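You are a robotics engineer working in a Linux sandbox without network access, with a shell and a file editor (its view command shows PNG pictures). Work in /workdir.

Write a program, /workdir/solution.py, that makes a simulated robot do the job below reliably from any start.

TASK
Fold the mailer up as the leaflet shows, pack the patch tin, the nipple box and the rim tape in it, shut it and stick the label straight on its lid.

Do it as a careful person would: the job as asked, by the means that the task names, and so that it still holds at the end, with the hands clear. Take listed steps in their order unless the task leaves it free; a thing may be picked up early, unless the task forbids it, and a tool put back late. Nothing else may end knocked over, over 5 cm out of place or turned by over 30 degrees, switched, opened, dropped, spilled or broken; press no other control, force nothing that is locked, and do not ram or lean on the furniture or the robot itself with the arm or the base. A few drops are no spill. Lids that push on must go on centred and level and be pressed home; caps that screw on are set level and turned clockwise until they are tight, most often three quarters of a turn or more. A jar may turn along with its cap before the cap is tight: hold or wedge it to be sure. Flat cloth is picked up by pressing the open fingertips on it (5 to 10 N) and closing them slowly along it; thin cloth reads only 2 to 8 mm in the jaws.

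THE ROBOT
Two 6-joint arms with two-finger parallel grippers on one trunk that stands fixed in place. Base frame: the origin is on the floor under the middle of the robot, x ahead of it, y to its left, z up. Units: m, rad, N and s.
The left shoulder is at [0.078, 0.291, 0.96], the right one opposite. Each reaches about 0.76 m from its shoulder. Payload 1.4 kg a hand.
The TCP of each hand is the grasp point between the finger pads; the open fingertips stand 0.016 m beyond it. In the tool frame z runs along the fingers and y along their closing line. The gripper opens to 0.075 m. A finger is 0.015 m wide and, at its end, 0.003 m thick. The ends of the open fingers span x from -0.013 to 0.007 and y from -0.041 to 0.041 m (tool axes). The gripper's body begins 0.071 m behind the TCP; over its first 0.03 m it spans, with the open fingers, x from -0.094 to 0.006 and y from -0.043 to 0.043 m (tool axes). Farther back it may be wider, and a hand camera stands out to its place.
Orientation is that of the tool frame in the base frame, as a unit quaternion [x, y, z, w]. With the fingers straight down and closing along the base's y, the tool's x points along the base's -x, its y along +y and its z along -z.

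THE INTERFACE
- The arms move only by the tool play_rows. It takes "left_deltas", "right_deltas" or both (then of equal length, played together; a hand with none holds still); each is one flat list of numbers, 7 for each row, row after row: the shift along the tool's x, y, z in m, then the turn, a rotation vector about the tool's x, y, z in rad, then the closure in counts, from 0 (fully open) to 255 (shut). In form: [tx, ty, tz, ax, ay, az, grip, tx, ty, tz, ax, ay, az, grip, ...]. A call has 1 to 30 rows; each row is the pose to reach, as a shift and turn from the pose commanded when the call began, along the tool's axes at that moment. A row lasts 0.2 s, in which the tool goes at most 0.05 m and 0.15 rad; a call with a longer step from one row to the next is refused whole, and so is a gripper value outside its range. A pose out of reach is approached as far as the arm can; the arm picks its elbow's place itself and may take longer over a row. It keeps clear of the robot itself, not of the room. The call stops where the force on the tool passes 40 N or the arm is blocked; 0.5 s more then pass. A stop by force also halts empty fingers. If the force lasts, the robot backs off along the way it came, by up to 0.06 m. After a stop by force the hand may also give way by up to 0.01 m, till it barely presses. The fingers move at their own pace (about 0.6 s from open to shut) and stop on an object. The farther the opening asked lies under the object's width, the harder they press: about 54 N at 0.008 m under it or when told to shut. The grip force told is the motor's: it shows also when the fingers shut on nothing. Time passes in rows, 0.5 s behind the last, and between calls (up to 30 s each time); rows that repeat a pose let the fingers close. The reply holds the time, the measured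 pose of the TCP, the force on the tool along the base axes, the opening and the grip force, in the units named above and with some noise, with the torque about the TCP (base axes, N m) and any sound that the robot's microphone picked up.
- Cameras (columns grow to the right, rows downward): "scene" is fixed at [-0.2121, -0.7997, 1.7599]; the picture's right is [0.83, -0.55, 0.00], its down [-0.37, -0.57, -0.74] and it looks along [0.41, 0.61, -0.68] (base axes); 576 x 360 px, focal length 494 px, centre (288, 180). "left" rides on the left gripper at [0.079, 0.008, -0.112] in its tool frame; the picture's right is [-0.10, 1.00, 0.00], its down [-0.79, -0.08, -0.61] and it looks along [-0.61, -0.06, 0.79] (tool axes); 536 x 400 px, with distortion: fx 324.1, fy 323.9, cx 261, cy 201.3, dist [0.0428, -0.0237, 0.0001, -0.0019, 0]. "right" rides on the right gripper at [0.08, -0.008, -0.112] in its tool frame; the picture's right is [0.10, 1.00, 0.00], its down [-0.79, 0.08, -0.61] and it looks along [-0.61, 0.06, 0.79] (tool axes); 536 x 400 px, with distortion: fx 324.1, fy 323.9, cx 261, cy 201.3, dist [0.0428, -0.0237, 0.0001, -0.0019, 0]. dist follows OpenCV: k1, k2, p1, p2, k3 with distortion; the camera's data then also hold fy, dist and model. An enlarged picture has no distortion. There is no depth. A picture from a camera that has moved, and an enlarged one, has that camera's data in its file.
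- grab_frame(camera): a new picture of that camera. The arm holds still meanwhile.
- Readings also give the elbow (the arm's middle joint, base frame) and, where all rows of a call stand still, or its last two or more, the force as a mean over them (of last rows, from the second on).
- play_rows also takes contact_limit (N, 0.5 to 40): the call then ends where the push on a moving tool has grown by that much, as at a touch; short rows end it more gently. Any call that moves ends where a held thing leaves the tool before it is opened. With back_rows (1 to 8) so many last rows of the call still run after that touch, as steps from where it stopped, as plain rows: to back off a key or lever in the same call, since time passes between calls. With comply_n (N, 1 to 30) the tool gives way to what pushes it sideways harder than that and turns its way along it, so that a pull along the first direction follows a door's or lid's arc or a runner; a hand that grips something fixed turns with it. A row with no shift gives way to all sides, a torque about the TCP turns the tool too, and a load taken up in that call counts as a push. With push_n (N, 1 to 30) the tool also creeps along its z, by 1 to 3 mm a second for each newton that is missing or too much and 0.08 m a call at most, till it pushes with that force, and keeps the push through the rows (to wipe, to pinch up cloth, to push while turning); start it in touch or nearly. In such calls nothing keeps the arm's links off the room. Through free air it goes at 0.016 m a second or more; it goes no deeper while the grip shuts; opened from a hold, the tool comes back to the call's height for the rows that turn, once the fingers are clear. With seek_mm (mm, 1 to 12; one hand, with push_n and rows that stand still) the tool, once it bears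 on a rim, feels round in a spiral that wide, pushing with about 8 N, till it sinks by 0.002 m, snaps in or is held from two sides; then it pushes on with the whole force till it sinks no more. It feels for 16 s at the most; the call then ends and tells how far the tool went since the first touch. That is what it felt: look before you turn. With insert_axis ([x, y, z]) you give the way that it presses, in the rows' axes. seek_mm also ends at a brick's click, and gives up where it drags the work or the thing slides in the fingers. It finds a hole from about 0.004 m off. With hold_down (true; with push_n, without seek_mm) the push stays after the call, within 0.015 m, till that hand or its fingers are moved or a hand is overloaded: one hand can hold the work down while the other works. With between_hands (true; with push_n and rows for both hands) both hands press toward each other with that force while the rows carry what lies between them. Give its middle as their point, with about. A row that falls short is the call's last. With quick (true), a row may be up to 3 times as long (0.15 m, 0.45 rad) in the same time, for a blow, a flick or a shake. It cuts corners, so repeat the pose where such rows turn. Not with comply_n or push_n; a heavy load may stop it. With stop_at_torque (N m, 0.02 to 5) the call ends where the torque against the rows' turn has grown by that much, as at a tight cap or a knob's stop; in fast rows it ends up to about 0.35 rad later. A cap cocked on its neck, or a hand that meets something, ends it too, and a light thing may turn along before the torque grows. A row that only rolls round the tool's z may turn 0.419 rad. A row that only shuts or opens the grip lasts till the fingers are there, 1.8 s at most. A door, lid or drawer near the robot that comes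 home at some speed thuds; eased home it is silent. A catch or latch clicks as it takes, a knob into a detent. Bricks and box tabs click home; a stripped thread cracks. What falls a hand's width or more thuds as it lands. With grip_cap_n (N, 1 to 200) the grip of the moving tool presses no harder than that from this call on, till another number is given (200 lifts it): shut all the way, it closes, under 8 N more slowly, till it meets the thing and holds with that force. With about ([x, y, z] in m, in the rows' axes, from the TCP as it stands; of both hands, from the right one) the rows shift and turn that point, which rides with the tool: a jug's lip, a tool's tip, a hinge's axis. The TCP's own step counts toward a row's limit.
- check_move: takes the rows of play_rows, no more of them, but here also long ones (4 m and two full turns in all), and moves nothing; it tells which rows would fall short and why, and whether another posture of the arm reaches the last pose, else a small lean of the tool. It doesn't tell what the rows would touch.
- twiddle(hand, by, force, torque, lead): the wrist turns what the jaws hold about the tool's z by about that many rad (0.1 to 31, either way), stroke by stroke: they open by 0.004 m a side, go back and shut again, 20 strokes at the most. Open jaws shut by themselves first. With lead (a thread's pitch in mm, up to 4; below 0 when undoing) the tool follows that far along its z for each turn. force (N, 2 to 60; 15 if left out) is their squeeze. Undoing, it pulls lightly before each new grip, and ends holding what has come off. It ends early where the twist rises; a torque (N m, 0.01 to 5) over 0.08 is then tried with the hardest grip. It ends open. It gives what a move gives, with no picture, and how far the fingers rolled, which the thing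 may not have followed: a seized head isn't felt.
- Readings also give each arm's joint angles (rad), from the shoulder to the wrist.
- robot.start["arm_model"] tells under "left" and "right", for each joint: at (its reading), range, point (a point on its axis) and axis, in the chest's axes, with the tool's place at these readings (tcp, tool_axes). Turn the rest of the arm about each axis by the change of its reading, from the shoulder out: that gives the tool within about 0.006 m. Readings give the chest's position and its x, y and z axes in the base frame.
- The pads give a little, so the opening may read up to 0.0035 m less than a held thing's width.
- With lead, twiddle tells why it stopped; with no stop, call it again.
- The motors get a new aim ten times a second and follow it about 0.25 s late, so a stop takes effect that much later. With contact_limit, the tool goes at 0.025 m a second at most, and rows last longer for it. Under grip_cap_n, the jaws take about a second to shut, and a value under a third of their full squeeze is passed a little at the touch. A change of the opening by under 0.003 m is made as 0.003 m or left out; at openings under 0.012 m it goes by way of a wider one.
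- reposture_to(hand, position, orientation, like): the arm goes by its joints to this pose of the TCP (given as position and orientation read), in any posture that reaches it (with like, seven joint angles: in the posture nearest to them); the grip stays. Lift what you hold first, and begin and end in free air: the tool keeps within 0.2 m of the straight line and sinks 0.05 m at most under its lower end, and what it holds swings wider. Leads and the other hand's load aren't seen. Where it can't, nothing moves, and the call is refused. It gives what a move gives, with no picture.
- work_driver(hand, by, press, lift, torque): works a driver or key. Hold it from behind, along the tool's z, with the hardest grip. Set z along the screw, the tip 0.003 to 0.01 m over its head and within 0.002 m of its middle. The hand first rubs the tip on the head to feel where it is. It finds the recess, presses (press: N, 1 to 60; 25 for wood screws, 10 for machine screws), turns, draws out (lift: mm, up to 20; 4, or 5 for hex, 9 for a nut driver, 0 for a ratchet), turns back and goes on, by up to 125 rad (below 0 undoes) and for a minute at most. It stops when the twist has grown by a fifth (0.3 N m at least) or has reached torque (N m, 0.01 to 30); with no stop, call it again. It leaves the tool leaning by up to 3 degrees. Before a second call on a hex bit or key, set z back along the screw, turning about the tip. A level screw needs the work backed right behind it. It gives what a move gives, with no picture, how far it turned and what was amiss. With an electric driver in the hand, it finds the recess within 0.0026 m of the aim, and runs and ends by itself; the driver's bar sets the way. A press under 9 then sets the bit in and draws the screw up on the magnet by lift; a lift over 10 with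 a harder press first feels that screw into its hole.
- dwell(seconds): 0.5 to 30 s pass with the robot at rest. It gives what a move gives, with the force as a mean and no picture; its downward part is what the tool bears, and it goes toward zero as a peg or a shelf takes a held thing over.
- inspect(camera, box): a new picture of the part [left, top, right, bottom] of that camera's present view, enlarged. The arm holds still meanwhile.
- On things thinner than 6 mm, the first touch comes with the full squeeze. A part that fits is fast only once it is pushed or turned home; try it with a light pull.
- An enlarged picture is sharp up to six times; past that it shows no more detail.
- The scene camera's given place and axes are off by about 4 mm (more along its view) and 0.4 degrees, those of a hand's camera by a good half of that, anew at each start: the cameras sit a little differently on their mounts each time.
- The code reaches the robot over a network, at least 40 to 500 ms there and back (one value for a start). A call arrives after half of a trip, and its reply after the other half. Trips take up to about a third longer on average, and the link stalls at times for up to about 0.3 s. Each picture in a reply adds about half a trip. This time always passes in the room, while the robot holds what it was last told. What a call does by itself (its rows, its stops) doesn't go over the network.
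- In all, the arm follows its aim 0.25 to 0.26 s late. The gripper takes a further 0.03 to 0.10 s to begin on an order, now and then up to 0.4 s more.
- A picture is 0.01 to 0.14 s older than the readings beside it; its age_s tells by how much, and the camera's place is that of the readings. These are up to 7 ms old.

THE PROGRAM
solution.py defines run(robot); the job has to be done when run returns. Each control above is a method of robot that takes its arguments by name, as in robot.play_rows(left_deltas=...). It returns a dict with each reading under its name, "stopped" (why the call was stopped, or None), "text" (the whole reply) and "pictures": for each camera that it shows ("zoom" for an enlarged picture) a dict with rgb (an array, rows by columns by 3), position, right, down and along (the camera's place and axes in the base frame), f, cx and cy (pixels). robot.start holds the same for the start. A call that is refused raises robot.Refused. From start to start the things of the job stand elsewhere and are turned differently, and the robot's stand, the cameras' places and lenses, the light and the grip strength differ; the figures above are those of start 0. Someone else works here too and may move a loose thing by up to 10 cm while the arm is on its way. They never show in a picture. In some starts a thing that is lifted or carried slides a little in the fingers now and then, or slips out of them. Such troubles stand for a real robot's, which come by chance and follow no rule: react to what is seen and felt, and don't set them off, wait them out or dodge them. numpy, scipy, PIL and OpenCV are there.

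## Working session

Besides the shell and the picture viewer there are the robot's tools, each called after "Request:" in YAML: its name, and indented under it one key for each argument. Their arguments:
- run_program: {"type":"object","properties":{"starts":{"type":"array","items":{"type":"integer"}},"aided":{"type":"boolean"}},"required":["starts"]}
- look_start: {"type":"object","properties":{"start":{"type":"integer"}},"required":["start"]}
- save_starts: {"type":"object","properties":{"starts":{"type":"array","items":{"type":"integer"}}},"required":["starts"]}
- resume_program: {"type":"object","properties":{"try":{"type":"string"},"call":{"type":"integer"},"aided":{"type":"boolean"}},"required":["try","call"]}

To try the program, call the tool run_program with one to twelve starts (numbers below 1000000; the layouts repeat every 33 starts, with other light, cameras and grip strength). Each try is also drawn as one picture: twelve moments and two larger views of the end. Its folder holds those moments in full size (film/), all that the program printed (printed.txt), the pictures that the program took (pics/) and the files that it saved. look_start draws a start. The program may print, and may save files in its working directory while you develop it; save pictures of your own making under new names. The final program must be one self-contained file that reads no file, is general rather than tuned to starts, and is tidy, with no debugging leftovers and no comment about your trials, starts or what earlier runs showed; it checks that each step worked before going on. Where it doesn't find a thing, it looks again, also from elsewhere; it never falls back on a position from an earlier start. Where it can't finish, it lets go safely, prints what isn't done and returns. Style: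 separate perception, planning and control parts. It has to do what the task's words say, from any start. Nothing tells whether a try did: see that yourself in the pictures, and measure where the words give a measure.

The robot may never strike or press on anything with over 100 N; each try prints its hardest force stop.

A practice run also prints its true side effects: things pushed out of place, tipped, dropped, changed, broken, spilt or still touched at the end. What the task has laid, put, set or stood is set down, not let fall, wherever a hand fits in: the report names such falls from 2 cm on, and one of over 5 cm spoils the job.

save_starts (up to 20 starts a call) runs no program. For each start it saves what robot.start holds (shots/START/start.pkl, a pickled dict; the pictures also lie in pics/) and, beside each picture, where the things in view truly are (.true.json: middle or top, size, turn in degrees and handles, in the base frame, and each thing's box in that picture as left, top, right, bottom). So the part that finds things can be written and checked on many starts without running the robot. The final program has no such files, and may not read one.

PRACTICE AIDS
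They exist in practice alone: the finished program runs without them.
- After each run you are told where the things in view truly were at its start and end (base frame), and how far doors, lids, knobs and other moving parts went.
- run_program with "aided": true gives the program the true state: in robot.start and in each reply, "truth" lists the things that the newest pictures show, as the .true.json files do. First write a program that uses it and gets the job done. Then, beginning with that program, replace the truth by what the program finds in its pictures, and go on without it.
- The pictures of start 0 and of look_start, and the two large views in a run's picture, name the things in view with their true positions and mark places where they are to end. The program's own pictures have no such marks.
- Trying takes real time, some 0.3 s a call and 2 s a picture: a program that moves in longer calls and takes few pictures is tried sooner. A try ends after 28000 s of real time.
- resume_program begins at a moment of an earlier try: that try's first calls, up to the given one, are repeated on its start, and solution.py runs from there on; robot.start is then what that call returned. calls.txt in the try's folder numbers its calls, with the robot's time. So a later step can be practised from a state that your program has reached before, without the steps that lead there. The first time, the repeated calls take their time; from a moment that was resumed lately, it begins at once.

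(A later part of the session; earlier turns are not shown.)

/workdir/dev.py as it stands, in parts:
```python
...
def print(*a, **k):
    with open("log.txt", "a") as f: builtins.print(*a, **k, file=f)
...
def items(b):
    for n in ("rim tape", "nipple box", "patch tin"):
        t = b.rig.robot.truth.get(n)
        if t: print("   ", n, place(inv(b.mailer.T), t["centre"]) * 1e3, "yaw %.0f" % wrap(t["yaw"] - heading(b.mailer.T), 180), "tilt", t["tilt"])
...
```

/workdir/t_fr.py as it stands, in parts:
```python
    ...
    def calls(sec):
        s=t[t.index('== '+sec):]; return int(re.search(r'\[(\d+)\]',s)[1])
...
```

View /workdir/runs/102_start200/film.png

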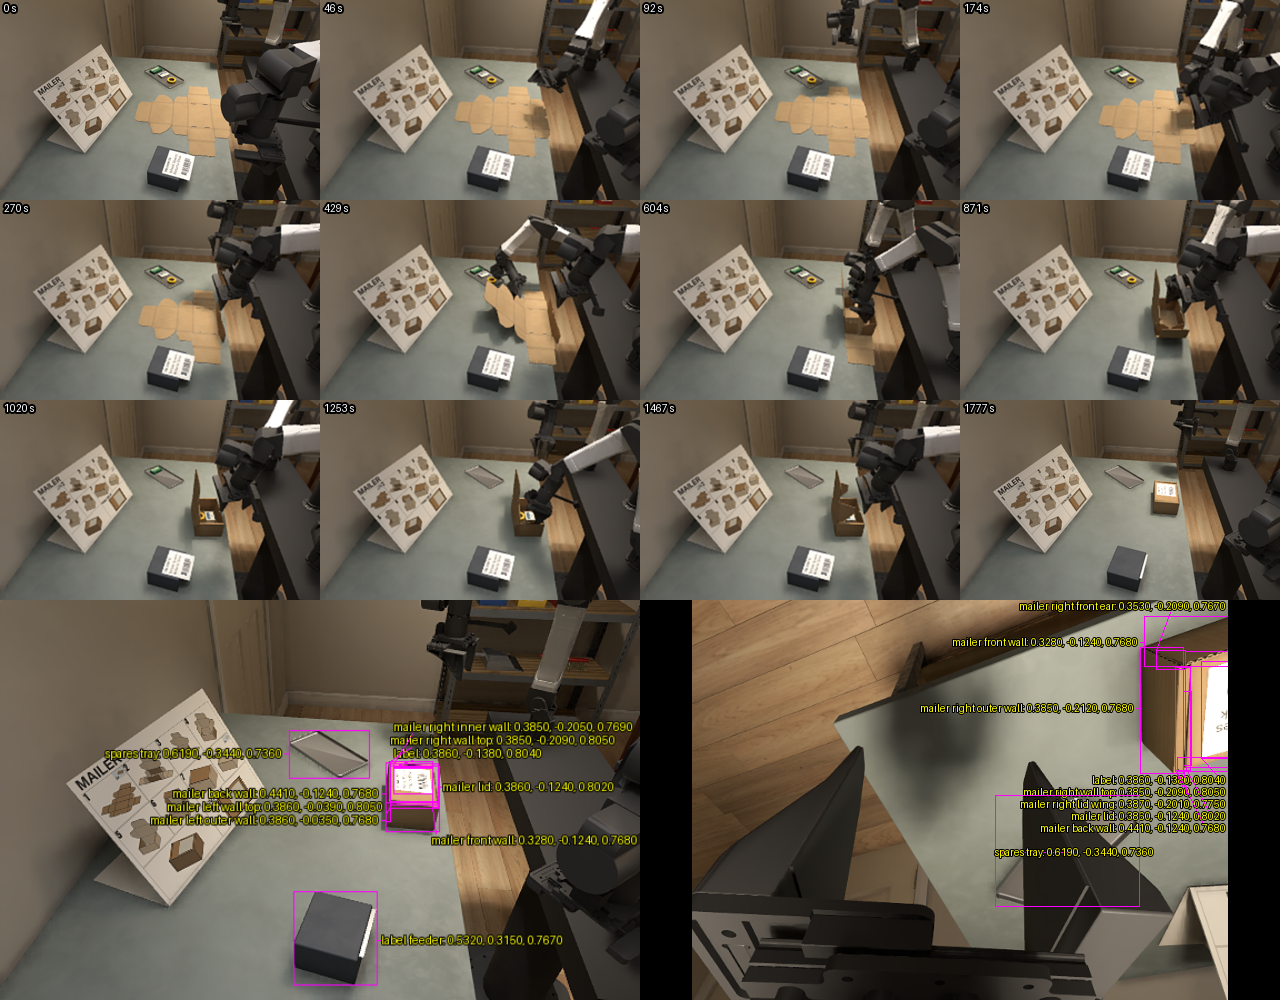

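```bash
cd /workdir && head -5 runs/102_start200/calls.txt && wc -l runs/102_start200/calls.txt && grep -n "held thing" runs/102_start*/calls.txt | cut -c1-260; grep -n "^def \|^class " solution.py | sed -n 1,260p
```

```text
1 1.6 s play_rows
2 3.3 s play_rows
3 3.4 s inspect
4 3.6 s inspect
5 6.5 s play_rows
1039 runs/102_start200/calls.txt
23:class Trouble(Exception):
27:class NoRoom(Trouble):
33:def vec(*parts):
37:def dot(a, b):
41:def norm(a):
45:def unit(a):
49:def sind(degrees):
53:def cosd(degrees):
57:def rot(turn):
62:def rotvec(R):
66:def pose(position=(0, 0, 0), R=np.eye(3)):
73:def shift(x=0.0, y=0.0, z=0.0):
77:def turn(axis, degrees):
81:def inv(T):
86:def place(T, point):
91:def apply(T, points):
96:def twist(x):
100:def untwist(T):
104:def axes(z, toward):
112:def heading(T):
116:def gap(A, B):
122:def blend(A, B, share):
126:def grid(*ranges):
131:def rim_points(polygon, step):
141:def inside(polygon, points):
151:def block_points(T, size, step=0.015):
158:def settle(misses, x, soft, rounds=3):
187:class Linkage:
256:class Arm:
331:class Panel:
347:def cut_blank():
383:class Mailer:
424:def finished(side):
434:def sprung(angle):
439:def kind(name):
445:class Spare:
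468:def spares():
474:def tray_pose(row):
490:def bent_corner(side, roll, tilt):
495:def drooping(points, side, bends):
513:def label_grip(side, way, across, deep, flip):
520:def feeder_points(label):
526:def feeder_berth(label):
532:def driver_points(foot):
539:def label_place(mailer):
544:def sits_well(label, mailer):
555:def stand_distance(P):
561:def finger_distance(P, opening):
569:def body_distance(P, opening):
578:def nearby(P, corners, margin):
584:def line_distance(P, a, b, most=0.09):
595:def hand_parts(opening):
608:def arm_parts(arm, q, opening):
618:def arm_points(arm, q, opening):
622:class Space:
720:class Rig:
843:class View:
892:def sample(image, pixels, how=cv2.INTER_LINEAR):
900:def trace_rims():
919:def lineage(name):
927:class Edges:
987:def moved(mailer, x):
993:class Fit:
1033:def doubts(shift_by=1e-6, turn_by=1e-4, fold_by=1e-4, folds=None):
1038:def likeliest_place(guess, views, span, swing):
1054:class Track:
1106:def sight_blank(view, blank, rough):
1122:def sight_fingertips(view, mount):
1137:def find_blank(view):
1159:def adjust(arms, sightings, fingertips, blank):
1191:class Pattern:
1252:def label_pattern(height, raised):
1265:class Face:
1300:def find_driver(views):
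1311:class Eyes:
1366:def leaning(lean, toward, roll):
1373:def hiding(arm, T, eye, points):
1380:def rest_pose(space, arm, eye):
1390:def watch_pose(space, arm, eye, mailer, other):
1401:def viewpoints(arm, target, distances, aside=30):
1409:def overlook_pose(space, arm, target, slant, points, other):
1417:def scout_pose(space, arm, target, points, other):
1427:def survey_poses(space, arm, blank, other, count):
1445:class Strokes:
1469:class Stroke:
1493:def search(space, arm, make, bounds, other=None):
1519:def course(mailer, *changes, step=12):
1530:def thinned(points, cell):
1534:def clasp(x, z, slant, flip):
1542:def prod(x, y, tilt, aside, z, slant, flip):
1548:def tilted(mailer, right, back, roll):
1553:def free_edge(name):
1557:def pinches(mailer, name, lift, z, slant, flip):
1571:def turnings(mailer, name, ahead, there, back, along, slant, flip, depth=0.022):
1593:def against(F, outline, T, opening=0.0):
1604:def sweeps(shapes, name, reaches, z, *leans, foot=None):
1636:def rolled(side, outer, over):
1641:def tipped(mailer, side, angle=7):
1648:def outer_face(mailer, C, name, reach):
1653:def rolls(mailer, side, whole, low, z, slant, flip):
1706:def crimps(mailer, name, z, slant, flip, angle=160):
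1721:def tucks(mailer, z, slant, flip):
1743:def backstops(mailer, z, *leans):
1752:def carries(mailer, spare, goal, spins, spin, along, slant, lean, tilt):
1773:def labellings(mailer, label, side, way, across, deep, flip, tilt, roll, laid_tilt, laid_roll):
1797:def taps(mailer, label, spots, opening, way, slant, flip):
1807:def grips(mailer, wall, shapes, z, slant, flip):
1821:def presses(shapes, x, y, way, slant, flip, opening=0.07):
1835:def holds(shapes, line, x, y, *rest):
1843:class Slide:
1886:def first(results):
1894:def ear_lift(mailer, ear):
1899:class Planner:
2111:class Bench:
2306:class Hands(Bench):
2660:class Job(Hands):
2805:def run(robot):
```

```bash
cd /workdir && sed -n 2660,2821p solution.py
```

```text
class Job(Hands):
    """The steps of the leaflet. Each is repeated until the cameras show that it is done."""

    def attempt(self, work):
        """Does a piece of work. After a mishap it frees the hands, looks at the mailer and tells what went wrong."""
        try:
            work()
            return ""
        except Trouble as trouble:
            print(f"Mishap: {trouble}.")
            self.let_go()
            self.look()
            return f" ({trouble})"

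    def until(self, failure, done, work, tries=5):
        cause = ""
        for _ in range(tries):
            if done():
                return
            cause = self.attempt(work) or cause
        if not done():
            raise Trouble(failure + cause)

    def raise_wall(self, wall, angle, lift, start, fold):
        """Pinches the card off the table, with another margin each time, until its `lift` lets the fingers under it;
        then folds the wall on to this angle. After a fold that gained nothing it pinches anew."""
        margins, folded = itertools.cycle(np.array([3, 1.5, 4.5, 0, 6, 2, 4, -1]) * MM), False

        def work():
            nonlocal folded
            folded = lift() > (20 if folded else 13)
            if folded:
                fold()
            else:
                self.pinch(start(), next(margins))

        self.until(f"the {wall} wall does not come up", lambda: self.mailer[wall] > angle, work, 16)

    def raise_front(self):
        planned = partial(self.planned, wish=(0.38, 0.02))
        self.raise_wall("front", 76, lambda: self.mailer["front"],
                        lambda: planned(Planner.front_start), lambda: self.sweep(planned(Planner.front_sweep), 5, 25))

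    def raise_back(self):
        planned = partial(self.planned, wish=(0.33, 0.03))
        self.raise_wall("back", 70, lambda: max(ear_lift(self.mailer, ear) for ear in BACK_EARS),
                        lambda: planned(Planner.back_start), lambda: self.lead(planned(Planner.back_raise), 8, 50))
        self.raise_front()

    def turn_ears_in(self):
        for ear in BACK_EARS + FRONT_EARS:
            self.until("an ear does not stay in", lambda: self.mailer[ear] > 62,
                       lambda: self.sweep(self.planned(partial(Planner.ear_sweep, ear=ear), (0.37, 0.02)), 1, 2))

    def fold_side(self, side):
        plan = Planner.side_lift if self.mailer["outer", side] < 25 else Planner.side_roll
        self.roll(self.planned(partial(plan, side=side), (0.38, 0.02 * side)))

    def raise_sides(self):
        for side in SIDES:
            self.until("a side wall does not come up", lambda: self.mailer["outer", side] > 25, partial(self.fold_side, side))

    def roll_sides(self):
        def roll():
            """The inner wall lands on a front wall that leans in, and the ear of one that leans out keeps it from going home."""
            if not self.firm and (tried or not 88.5 < self.mailer["front"] < 92.5):
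                self.lead(self.planned(Planner.square_front, (0.38, 0.02)), 1)
            tried.append(side)
            self.fold_side(side)

        for side in SIDES:
            self.rig.clicks, tried = 0, []
            self.until("a side wall does not click home", lambda: self.rig.clicks and self.mailer["outer", side] > 76, roll, 6)
            self.firm |= finished(side)
            self.mailer = self.mailer.bent(self.firm)
        self.firm |= {"front": 89, "back": 90}
        self.mailer = self.mailer.bent(self.firm)

    def pack(self):
        for spare in self.spares.values():
            self.until(f"the {spare.name} is not in the mailer", partial(self.packed, spare), partial(self.fetch, spare), 6)
            self.space.things.pop(spare.name, None)

    def packed(self, spare):
        """Tells whether the spare was last seen in the mailer, clear of where the wings and the flap will be."""
        within = inside(PACKING_ROOM, apply(inv(self.mailer.T), spare.points())[:, :2])
        return within.all() or (within.any() and not self.planner.pack(self.mailer, spare))

    def fetch(self, spare):
        """Puts a spare in its slot and looks at it there; one that lies awkwardly for that is first laid down anew."""
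        wish = 0.36, -0.03
        self.locate(spare.name, spare.T)
        try:
            stroke = self.planned(partial(Planner.pack, spare=spare), wish)
        except NoRoom:
            stroke = self.planner.turn_spare(self.mailer, spare, self.mailer.bent({}, shift(*wish, self.mailer.T[2, 3]) @ turn(EZ, -90)))
        laid = self.transfer(stroke, spare)
        self.look()
        self.locate(spare.name, laid)

    def crease_lid(self):
        """The wrists only follow the flap well off the middle, so the mailer goes to the side where there is more room."""
        wish = min(((0.39, -0.12), (0.39, 0.12)), key=lambda spot: Slide(self.mailer, self.space).crowding(vec(*spot, -90)))
        for side in SIDES:
            wing = "wing", side
            self.until("a wing does not fold", lambda: self.mailer[wing] > 30,
                       lambda: self.lead(self.planned(partial(Planner.wing_fold, wing=wing), wish), 1))
            self.until("a wing does not stay folded", lambda: self.mailer[wing] > 78,
                       lambda: self.crimp(self.planned(partial(Planner.crimp, wing=wing), wish)))
        self.until("the flap does not fold", lambda: self.mailer["flap"] > 42, lambda: self.lead(self.planned(Planner.flap_fold, wish), 3))

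    def shut(self):
        """Shuts the lid at a place where the label can then be put on."""
        self.locate("label", self.label)
        self.rest_both()
        self.until("the lid does not stay shut", lambda: self.mailer["lid"] > 76,
                   lambda: self.tuck(self.planned(partial(Planner.last_tuck, label=self.label), (0.38, 0.02))))
        self.firm |= SHUT
        self.mailer = self.mailer.bent(self.firm)

    def stick_label(self):
        def take():
            view = self.locate("label", self.label)
            self.rest_both()
            stroke = self.planner.labelling(self.mailer, self.label)
            if not stroke:
                raise Trouble("the hands find no way to take the label")
            self.peel(stroke)
            laid.append(self.lay(stroke, Face(view, self.label)))
            self.release(stroke)

        def rub():
            self.tap(self.planned(lambda planner, mailer: planner.rubbing(mailer, mailer.T @ on_lid), (0.38, 0.02)))
            laid.clear()

        laid = []
        self.until("the label does not get onto the lid", lambda: laid, take, 3)
        on_lid = inv(self.mailer.T) @ laid[0]
        self.until("the label is not pressed on", lambda: not laid, rub, 3)
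        self.look()
        seen, score = self.sight_label(self.overlook(label_place(self.mailer)[:3, 3]))
        if score < SURE or not sits_well(seen, self.mailer):
            raise Trouble("the label does not sit straight on the lid")


def run(robot):
    job = Job(robot)
    steps = [("find the things", job.survey), ("find the things", job.scout), ("raise the front wall", job.raise_front),
             ("raise the back wall", job.raise_back), ("turn the ears in", job.turn_ears_in), ("raise the side walls", job.raise_sides),
             ("roll the side walls", job.roll_sides), ("pack the spares", job.pack), ("fold the wings and the flap", job.crease_lid), ("shut the lid", job.shut),
             ("stick the label on", job.stick_label)]
    for index, (_, step) in enumerate(steps):
        try:
            step()
        except (Trouble, robot.Refused) as trouble:
            print(f"Stopped: {trouble}. Not done: {', '.join(dict.fromkeys(name for name, _ in steps[index:]))}.")
            break
    for step in (job.let_go, partial(job.rest_both, high=True), job.let_go):
        try:
            step()
        except (Trouble, robot.Refused) as trouble:
            print(f"Mishap while taking the hands away: {trouble}.")
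```

```bash
cd /workdir && python3 - <<'E'
import glob,os,re,json
for d in sorted(glob.glob('runs/102_start*')):
    fs=sorted(glob.glob(d+'/pics/*.png'),key=lambda f:int(os.path.basename(f).split('_')[0]))
    idx={int(os.path.basename(f).split('_')[0]):os.path.basename(f).split('_')[1][:-4] for f in fs}
    t={int(l.split()[0]):float(l.split()[1]) for l in open(d+'/calls.txt')}
    singles=[(i,c,int(t.get(i,0))) for i,c in idx.items() if c in('left','right') and i-1 not in idx and i+1 not in idx]
    print(d,singles)
E
```

```text
runs/102_start153 [(0, 'right', 0), (7, 'left', 10), (9, 'left', 13), (12, 'left', 16), (14, 'left', 22), (17, 'left', 28), (19, 'left', 31), (22, 'left', 39), (26, 'right', 44), (28, 'right', 49), (31, 'right', 52), (33, 'right', 54), (36, 'right', 59), (38, 'right', 64), (41, 'right', 70), (48, 'left', 89), (51, 'left', 91), (53, 'left', 110), (59, 'right', 115), (62, 'right', 126), (64, 'right', 128), (537, 'right', 1049), (562, 'right', 1085), (564, 'right', 1088), (592, 'right', 1139), (594, 'right', 1140), (623, 'left', 1189), (792, 'left', 1499), (831, 'left', 1568), (837, 'right', 1576), (851, 'right', 0), (861, 'right', 0), (907, 'left', 0)]
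runs/102_start155 [(0, 'right', 0), (7, 'left', 13), (10, 'left', 16), (12, 'left', 19), (14, 'left', 22), (17, 'left', 28), (20, 'left', 36), (22, 'left', 41), (26, 'right', 48), (29, 'right', 52), (31, 'right', 56), (34, 'right', 62), (36, 'right', 63), (39, 'right', 68), (41, 'right', 73), (48, 'left', 99), (52, 'left', 105), (54, 'left', 120), (60, 'right', 131), (63, 'right', 140), (65, 'right', 143), (227, 'right', 517), (562, 'right', 1100), (597, 'right', 1154), (599, 'right', 1160), (601, 'right', 1162), (631, 'right', 1215), (634, 'right', 1218), (636, 'right', 1224), (638, 'right', 1227), (665, 'left', 1271), (836, 'left', 1583), (876, 'left', 1646), (894, 'right', 1678), (904, 'right', 0), (951, 'right', 0)]
runs/102_start156 [(0, 'right', 0), (8, 'left', 12), (11, 'left', 14), (13, 'left', 17), (16, 'left', 25), (19, 'left', 28), (21, 'left', 35), (23, 'left', 40), (28, 'right', 47), (30, 'right', 50), (33, 'right', 54), (35, 'right', 59), (38, 'right', 60), (40, 'right', 64), (42, 'right', 70), (51, 'left', 94), (54, 'left', 99), (56, 'left', 112), (62, 'right', 122), (65, 'right', 125), (67, 'right', 126), (73, 'right', 142), (75, 'right', 144), (305, 'right', 645), (624, 'right', 1143), (656, 'right', 1188), (658, 'right', 1192), (660, 'right', 1194), (691, 'right', 1248), (693, 'right', 1248), (695, 'right', 1255), (697, 'right', 1256), (723, 'left', 1301), (900, 'left', 1598), (939, 'left', 1656), (962, 'right', 1691), (973, 'right', 0), (1022, 'left', 0)]
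runs/102_start162 [(0, 'right', 0), (7, 'left', 12), (10, 'left', 16), (12, 'left', 20), (15, 'left', 30), (18, 'left', 34), (20, 'left', 41), (23, 'left', 48), (27, 'right', 53), (30, 'right', 61), (32, 'right', 64), (35, 'right', 69), (37, 'right', 70), (40, 'right', 80), (42, 'right', 82), (49, 'left', 105), (53, 'left', 127), (55, 'left', 128), (61, 'right', 140), (64, 'right', 147), (66, 'right', 150), (541, 'right', 1130), (571, 'left', 1180), (574, 'right', 1185), (606, 'left', 1248), (609, 'left', 1253), (612, 'right', 1258), (643, 'left', 1313), (814, 'left', 1653), (852, 'left', 1718), (875, 'right', 0), (885, 'right', 0), (931, 'right', 0)]
runs/102_start163 [(0, 'right', 0), (8, 'left', 12), (11, 'left', 14), (13, 'left', 20), (16, 'left', 25), (18, 'left', 27), (20, 'left', 31), (23, 'left', 39), (27, 'right', 45), (29, 'right', 49), (32, 'right', 51), (34, 'right', 54), (37, 'right', 59), (39, 'right', 60), (41, 'right', 63), (50, 'left', 90), (53, 'left', 92), (55, 'left', 110), (61, 'right', 114), (64, 'right', 123), (66, 'right', 127), (556, 'right', 987), (583, 'right', 1021), (585, 'right', 1023), (615, 'right', 1072), (617, 'right', 1074), (619, 'right', 1078), (649, 'left', 1120), (709, 'right', 1206), (826, 'left', 1399), (872, 'left', 1476), (892, 'right', 1504), (901, 'right', 0), (950, 'left', 0)]
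runs/102_start164 [(0, 'right', 0), (7, 'left', 11), (9, 'left', 15), (12, 'left', 18), (14, 'left', 23), (17, 'left', 27), (19, 'left', 32), (21, 'left', 35), (25, 'right', 44), (28, 'right', 53), (30, 'right', 55), (33, 'right', 58), (36, 'right', 62), (38, 'right', 66), (41, 'right', 72), (48, 'left', 96), (51, 'left', 98), (53, 'left', 118), (59, 'right', 123), (62, 'right', 134), (64, 'right', 137), (180, 'right', 393), (723, 'right', 1357), (756, 'right', 1411), (760, 'right', 1416), (789, 'right', 1471), (791, 'right', 1475), (793, 'right', 1476), (822, 'left', 1523), (979, 'left', 1769), (1015, 'left', 1828), (1037, 'right', 0), (1044, 'right', 0), (1092, 'right', 0)]
runs/102_start173 [(0, 'right', 0), (8, 'left', 11), (10, 'left', 14), (13, 'left', 17), (15, 'left', 23), (18, 'left', 28), (20, 'left', 30), (23, 'left', 35), (28, 'right', 43), (30, 'right', 47), (33, 'right', 49), (35, 'right', 52), (38, 'right', 57), (40, 'right', 60), (43, 'right', 66), (50, 'left', 83), (53, 'left', 91), (55, 'left', 95), (62, 'right', 114), (65, 'right', 125), (67, 'right', 129), (548, 'right', 964), (581, 'right', 1004), (583, 'right', 1007), (613, 'right', 1040), (615, 'right', 1040), (617, 'right', 1041), (639, 'right', 1073), (662, 'right', 1114), (692, 'left', 1153), (861, 'left', 1426), (899, 'left', 1483), (921, 'right', 0), (928, 'right', 0), (976, 'right', 0)]
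runs/102_start175 [(0, 'right', 0), (7, 'left', 10), (9, 'left', 13), (12, 'left', 16), (14, 'left', 22), (17, 'left', 28), (19, 'left', 31), (22, 'left', 39), (26, 'right', 45), (29, 'right', 48), (31, 'right', 53), (34, 'right', 59), (36, 'right', 60), (39, 'right', 63), (41, 'right', 69), (49, 'left', 90), (52, 'left', 92), (54, 'left', 117), (60, 'right', 125), (63, 'right', 131), (65, 'right', 132), (553, 'right', 1104), (579, 'right', 1145), (581, 'right', 1148), (583, 'right', 1151), (614, 'right', 1197), (616, 'right', 1200), (618, 'right', 1203), (700, 'right', 1328), (702, 'right', 1331), (797, 'right', 1482), (799, 'right', 1483), (827, 'right', 1532), (990, 'left', 1820), (1031, 'left', 1885), (1050, 'right', 0), (1062, 'right', 0), (1108, 'right', 0)]
runs/102_start176 [(0, 'right', 0), (7, 'left', 13), (10, 'left', 16), (12, 'left', 18), (14, 'left', 19), (17, 'left', 27), (20, 'left', 33), (22, 'left', 39), (26, 'right', 49), (29, 'right', 51), (31, 'right', 53), (34, 'right', 59), (36, 'right', 59), (38, 'right', 62), (41, 'right', 68), (48, 'left', 91), (51, 'left', 93), (53, 'left', 119), (59, 'right', 126), (62, 'right', 131), (64, 'right', 131), (149, 'right', 311), (179, 'right', 373), (621, 'right', 1254), (656, 'right', 1302), (658, 'right', 1305), (690, 'right', 1363), (693, 'right', 1366), (696, 'right', 1371), (731, 'left', 1417), (897, 'left', 1707), (938, 'left', 1765), (958, 'right', 0), (969, 'right', 0), (1014, 'right', 0)]
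runs/102_start179 [(0, 'right', 0), (7, 'left', 14), (10, 'left', 18), (13, 'left', 27), (15, 'left', 30), (18, 'left', 33), (20, 'left', 42), (23, 'left', 48), (27, 'right', 55), (30, 'right', 65), (32, 'right', 68), (35, 'right', 72), (38, 'right', 77), (40, 'right', 83), (43, 'right', 86), (50, 'left', 110), (53, 'left', 137), (55, 'left', 138), (61, 'right', 154), (64, 'right', 155), (66, 'right', 159), (561, 'right', 1227), (594, 'right', 1282), (596, 'right', 1284), (626, 'right', 1344), (628, 'right', 1348), (630, 'right', 1349), (657, 'right', 1404), (823, 'left', 1729), (860, 'left', 1790), (879, 'right', 0), (887, 'right', 0), (933, 'right', 0)]
runs/102_start180 [(0, 'right', 0), (7, 'left', 12), (9, 'left', 15), (12, 'left', 18), (14, 'left', 23), (17, 'left', 27), (19, 'left', 32), (21, 'left', 35), (25, 'right', 42), (28, 'right', 51), (30, 'right', 54), (33, 'right', 57), (36, 'right', 62), (38, 'right', 65), (41, 'right', 71), (48, 'left', 94), (51, 'left', 96), (53, 'left', 115), (59, 'right', 119), (62, 'right', 128), (64, 'right', 133), (544, 'right', 1016), (572, 'right', 1051), (574, 'right', 1057), (604, 'right', 1106), (607, 'right', 1109), (610, 'right', 1114), (638, 'right', 1159), (808, 'left', 1437), (855, 'left', 1521), (874, 'right', 0), (881, 'right', 0), (926, 'right', 0)]
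runs/102_start200 [(0, 'right', 0), (7, 'left', 12), (10, 'left', 15), (12, 'left', 18), (15, 'left', 26), (17, 'left', 28), (20, 'left', 35), (23, 'left', 40), (27, 'right', 46), (30, 'right', 54), (32, 'right', 56), (35, 'right', 60), (38, 'right', 61), (40, 'right', 64), (42, 'right', 69), (50, 'left', 92), (53, 'left', 97), (55, 'left', 123), (61, 'right', 133), (64, 'right', 137), (66, 'right', 142), (539, 'right', 1005), (571, 'right', 1049), (574, 'right', 1055), (603, 'right', 1089), (605, 'right', 1091), (607, 'right', 1093), (632, 'right', 1122), (733, 'right', 1242), (735, 'right', 1242), (737, 'right', 1246), (739, 'right', 1253), (761, 'right', 1287), (763, 'right', 1287), (792, 'left', 1336), (984, 'left', 1694), (1024, 'left', 1753), (1045, 'right', 0), (1052, 'right', 0), (1099, 'right', 0)]
```

```bash
cd /workdir && python3 - <<'E'
import cv2,numpy as np
L={153:'623_left',155:'665_left',156:'723_left',162:'643_left',163:'649_left',164:'822_left',173:'692_left',175:'827_right',176:'731_left',179:'657_right',180:'638_right',200:'792_left'}
E={153:'907_left',155:'951_right',156:'1022_left',162:'931_right',163:'950_left',164:'1092_right',173:'976_right',175:'1108_right',176:'1014_right',179:'933_right',180:'926_right',200:'1099_right'}
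for name,D in (('packed',L),('ended',E)):
    ims=[]
    for s,f in D.items():
        im=cv2.imread(f'runs/102_start{s}/pics/{f}.png')
        im=cv2.resize(im,(469,350),interpolation=cv2.INTER_AREA)
        cv2.putText(im,str(s),(5,25),0,0.8,(0,255,255),2)
        ims.append(im)
    cv2.imwrite(f'/workdir/m102_{name}.png',np.vstack([np.hstack(ims[i:i+4]) for i in (0,4,8)]))
E
```

```text
(no output)
```

View /workdir/m102_packed.png

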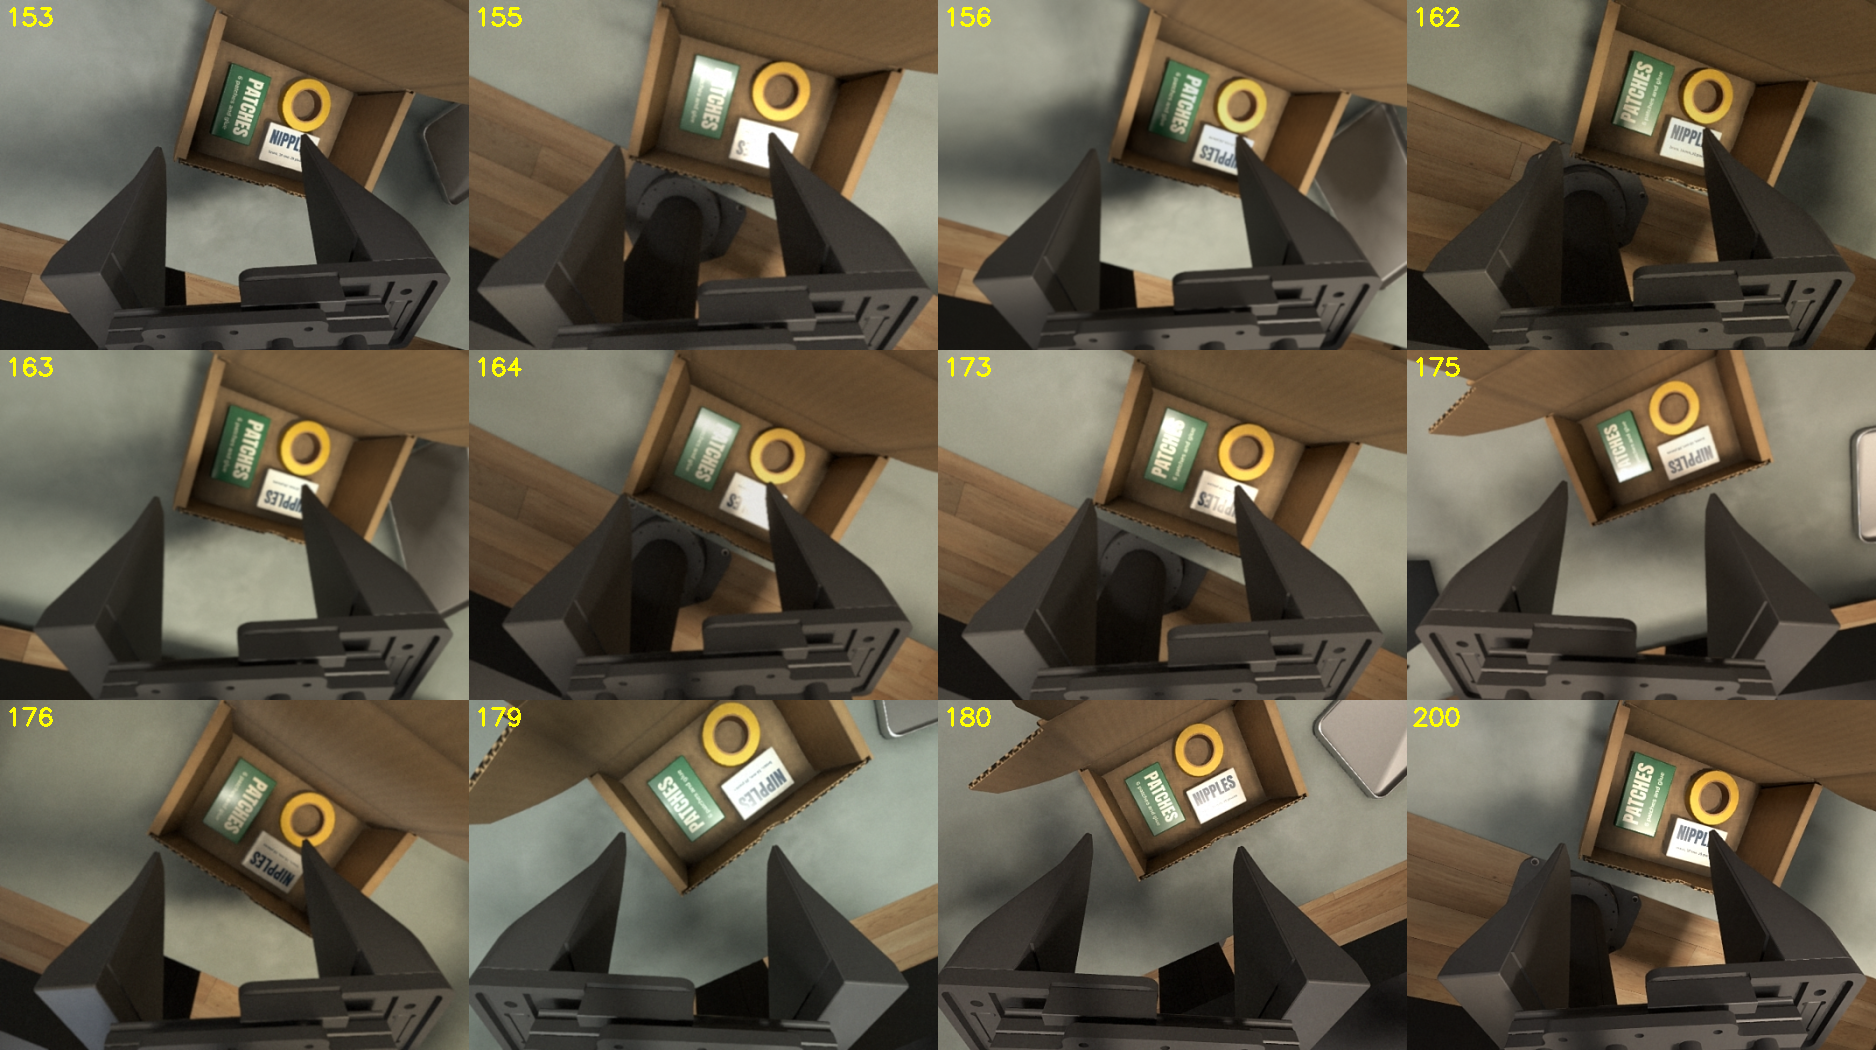

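View /workdir/m102_ended.png

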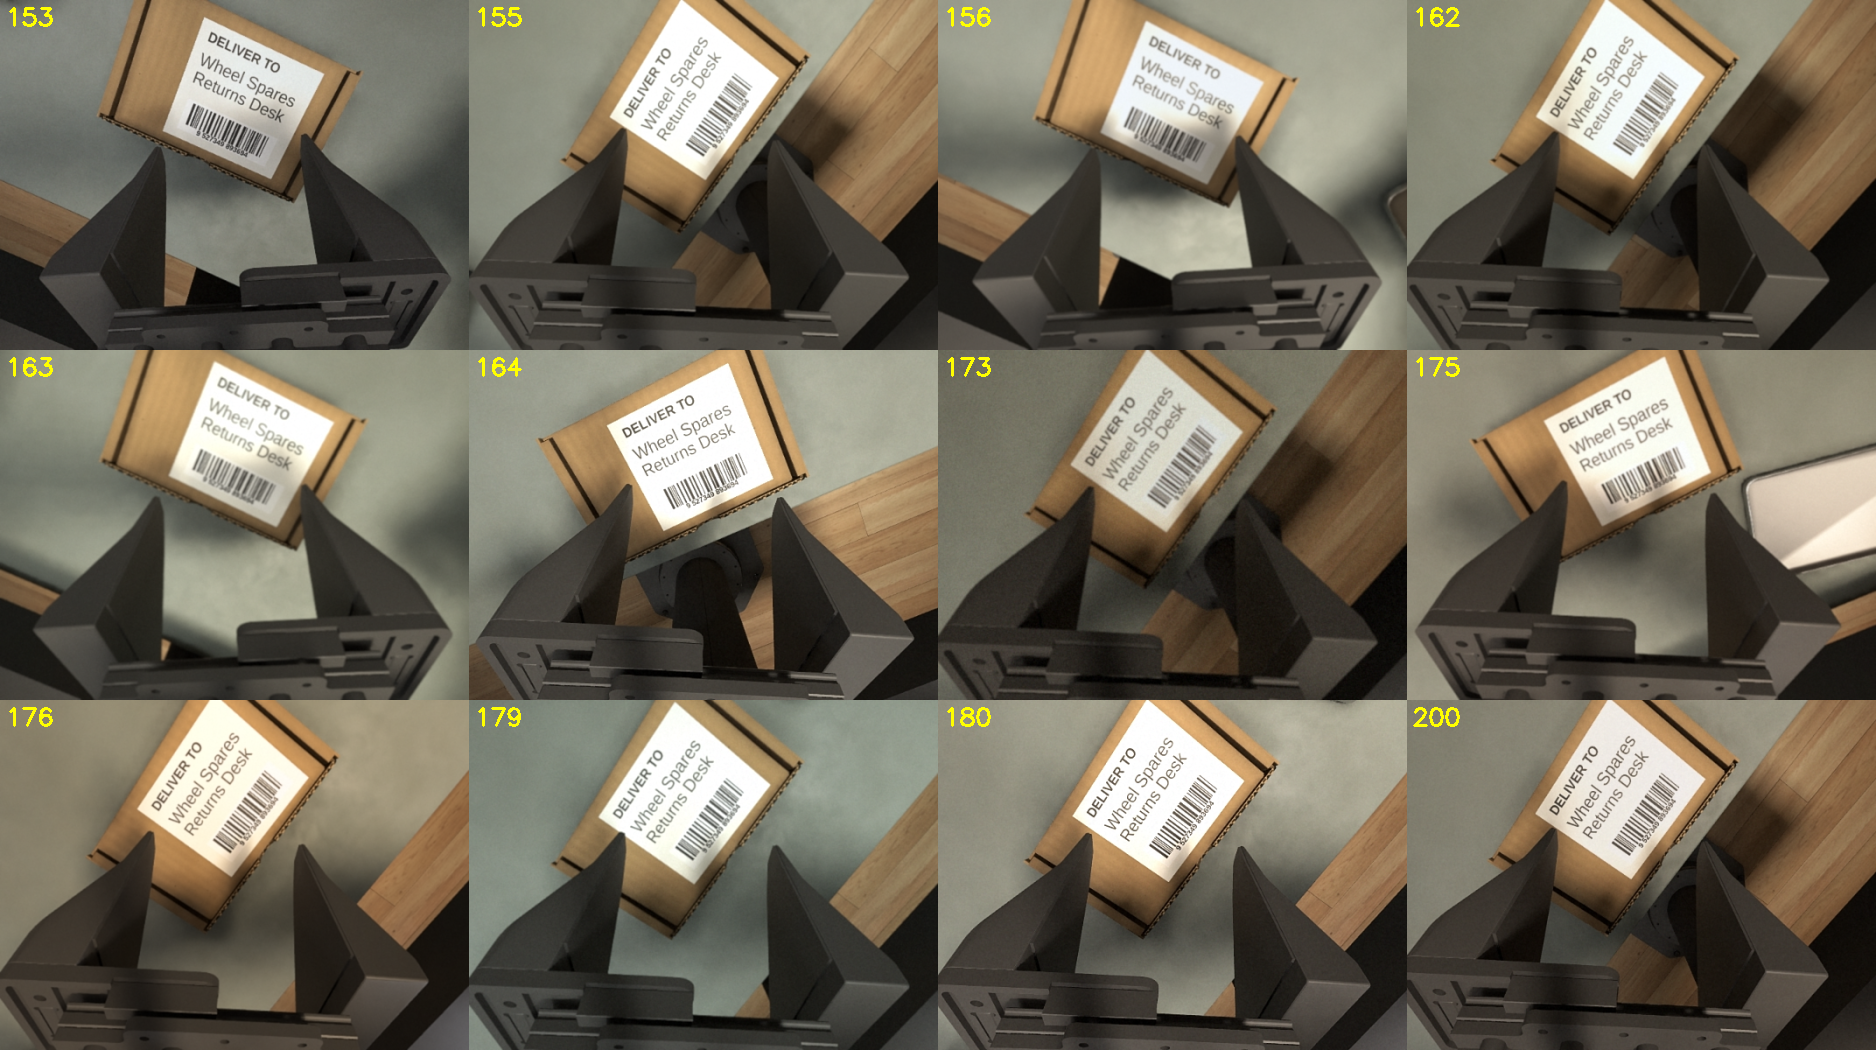

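```bash
cd /workdir && python3 - <<'E'
import cv2,numpy as np,glob,os
for s,lo,hi in ((200,600,795),(173,612,695)):
    fs=sorted(glob.glob(f'runs/102_start{s}/pics/*.png'),key=lambda f:int(os.path.basename(f).split('_')[0]))
    fs=[f for f in fs if lo<=int(os.path.basename(f).split('_')[0])<=hi]
    print(s,[os.path.basename(f)[:-4] for f in fs])
    fs=[f for f in fs if 'left' not in f]
    ims=[]
    for f in fs:
        im=cv2.resize(cv2.imread(f),(320,240),interpolation=cv2.INTER_AREA)
        cv2.putText(im,os.path.basename(f)[:-4],(5,20),0,0.6,(0,255,255),2)
        ims.append(im)
    while len(ims)%6: ims.append(ims[0]*0)
    cv2.imwrite(f'/workdir/m102_slip{s}.png',np.vstack([np.hstack(ims[i:i+6]) for i in range(0,len(ims),6)]))
E
grep -n "def transfer" -A48 solution.py; grep -n "def slide\|def drag\|def shove\|def move_mailer\|def planned" solution.py
```

```text
200 ['600_right', '603_right', '605_right', '607_right', '610_zoom', '611_left', '612_right', '615_right', '616_zoom', '628_zoom', '629_left', '630_right', '632_right', '704_zoom', '705_left', '706_right', '710_right', '711_zoom', '729_zoom', '730_left', '731_right', '733_right', '735_right', '737_right', '739_right', '741_zoom', '742_left', '743_right', '744_right', '745_zoom', '757_zoom', '758_left', '759_right', '761_right', '763_right', '765_zoom', '766_left', '767_right', '768_right', '769_zoom', '788_zoom', '789_left', '790_right', '792_left', '795_zoom']
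173 ['613_right', '615_right', '617_right', '619_zoom', '620_left', '621_right', '622_right', '623_zoom', '635_zoom', '636_left', '637_right', '639_right', '641_zoom', '642_left', '643_right', '644_right', '645_zoom', '658_zoom', '659_left', '660_right', '662_right', '664_zoom', '665_left', '666_right', '667_right', '668_zoom', '688_zoom', '689_left', '690_right', '692_left', '694_zoom', '695_left']
2555:    def transfer(self, stroke, spare):
2556-        """Takes a spare up and sets it down; gives its new pose."""
2557-        rig, arm, pick, down = self.rig, stroke.arm, stroke["pick"][0], stroke["set"][0]
2558-        self.reach(stroke)
2559-        rig.trim(arm, stroke["in"][0], 0.002)
2560-        self.still_there(spare.name, spare.top, arm)
2561-        rig.move(arm, shift(z=0.02) @ pick)
2562-        allowance = rig.trim(arm, shift(z=0.02) @ pick)
2563-        rig.move(arm, allowance @ shift(z=0.002) @ pick, speed=0.015, contact_limit=12)
2564-        if gap(arm.at, pick)[0] > 0.007:
2565-            raise Trouble(f"the fingers do not get round the {spare.name}")
2566-        rig.trim(arm, pick)
2567-        rig.grip(arm, 0, grip_cap_n=14)
2568-        rig.move(arm, stroke["lift"])
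2569-        self.check_grip(arm, spare)
2570-        arm.load = apply(inv(pick), spare.points())
2571-        self.space.things.pop(spare.name)
2572-        self.go(arm, stroke["above"][0])
2573-        rig.move(arm, stroke["down"][0])
2574-        allowance = rig.trim(arm, stroke["down"][0])
2575-        self.check_grip(arm, spare)
2576-        rig.move(arm, allowance @ stroke["down"][1:], speed=0.05)
2577-        allowance = rig.trim(arm, shift(z=0.004) @ down)
2578-        rig.move(arm, allowance @ shift(z=-0.001) @ down, speed=0.02)
2579-        rig.grip(arm, arm.width + 0.009)
2580-        arm.load = None
2581-        rig.move(arm, allowance @ stroke["out"], speed=0.06)
2582-        return down @ inv(pick) @ spare.T
2583-
2584-    @staticmethod
2585-    def check_grip(arm, spare):
2586-        if arm.width < spare.size[1] - 0.012:
2587-            raise Trouble(f"the {spare.name} is not in the jaws")
2588-
2589-    def peel(self, stroke):
2590-        """Takes the label by a corner and peels it off the feeder."""
2591-        rig, arm = self.rig, stroke.arm
2592-        self.space.things["feeder"] = feeder_points(self.label)
2593-        self.reach(stroke)
2594-        rig.trim(arm, stroke["in"][0])
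2595-        self.still_there("label", self.label, arm)
2596-        rig.move(arm, stroke["under"][0], speed=0.03)
2597-        allowance = rig.trim(arm, stroke["under"][0])
2598-        rig.grip(arm, stroke.opening("take"))
2599-        rig.move(arm, allowance @ stroke["take"][0], speed=0.02)
2600-        rig.grip(arm, 0, grip_cap_n=30)
2601-        rig.wait(1)
2602-        rig.move(arm, allowance @ stroke["peel"], speed=0.02, spin=0.2)
2603-
1285:    def slide(self, view, T, pivot):
1924:    def shove(self, mailer, way):
2309:    def planned(self, plan, wish):
2361:    def shove(self, stroke):
```

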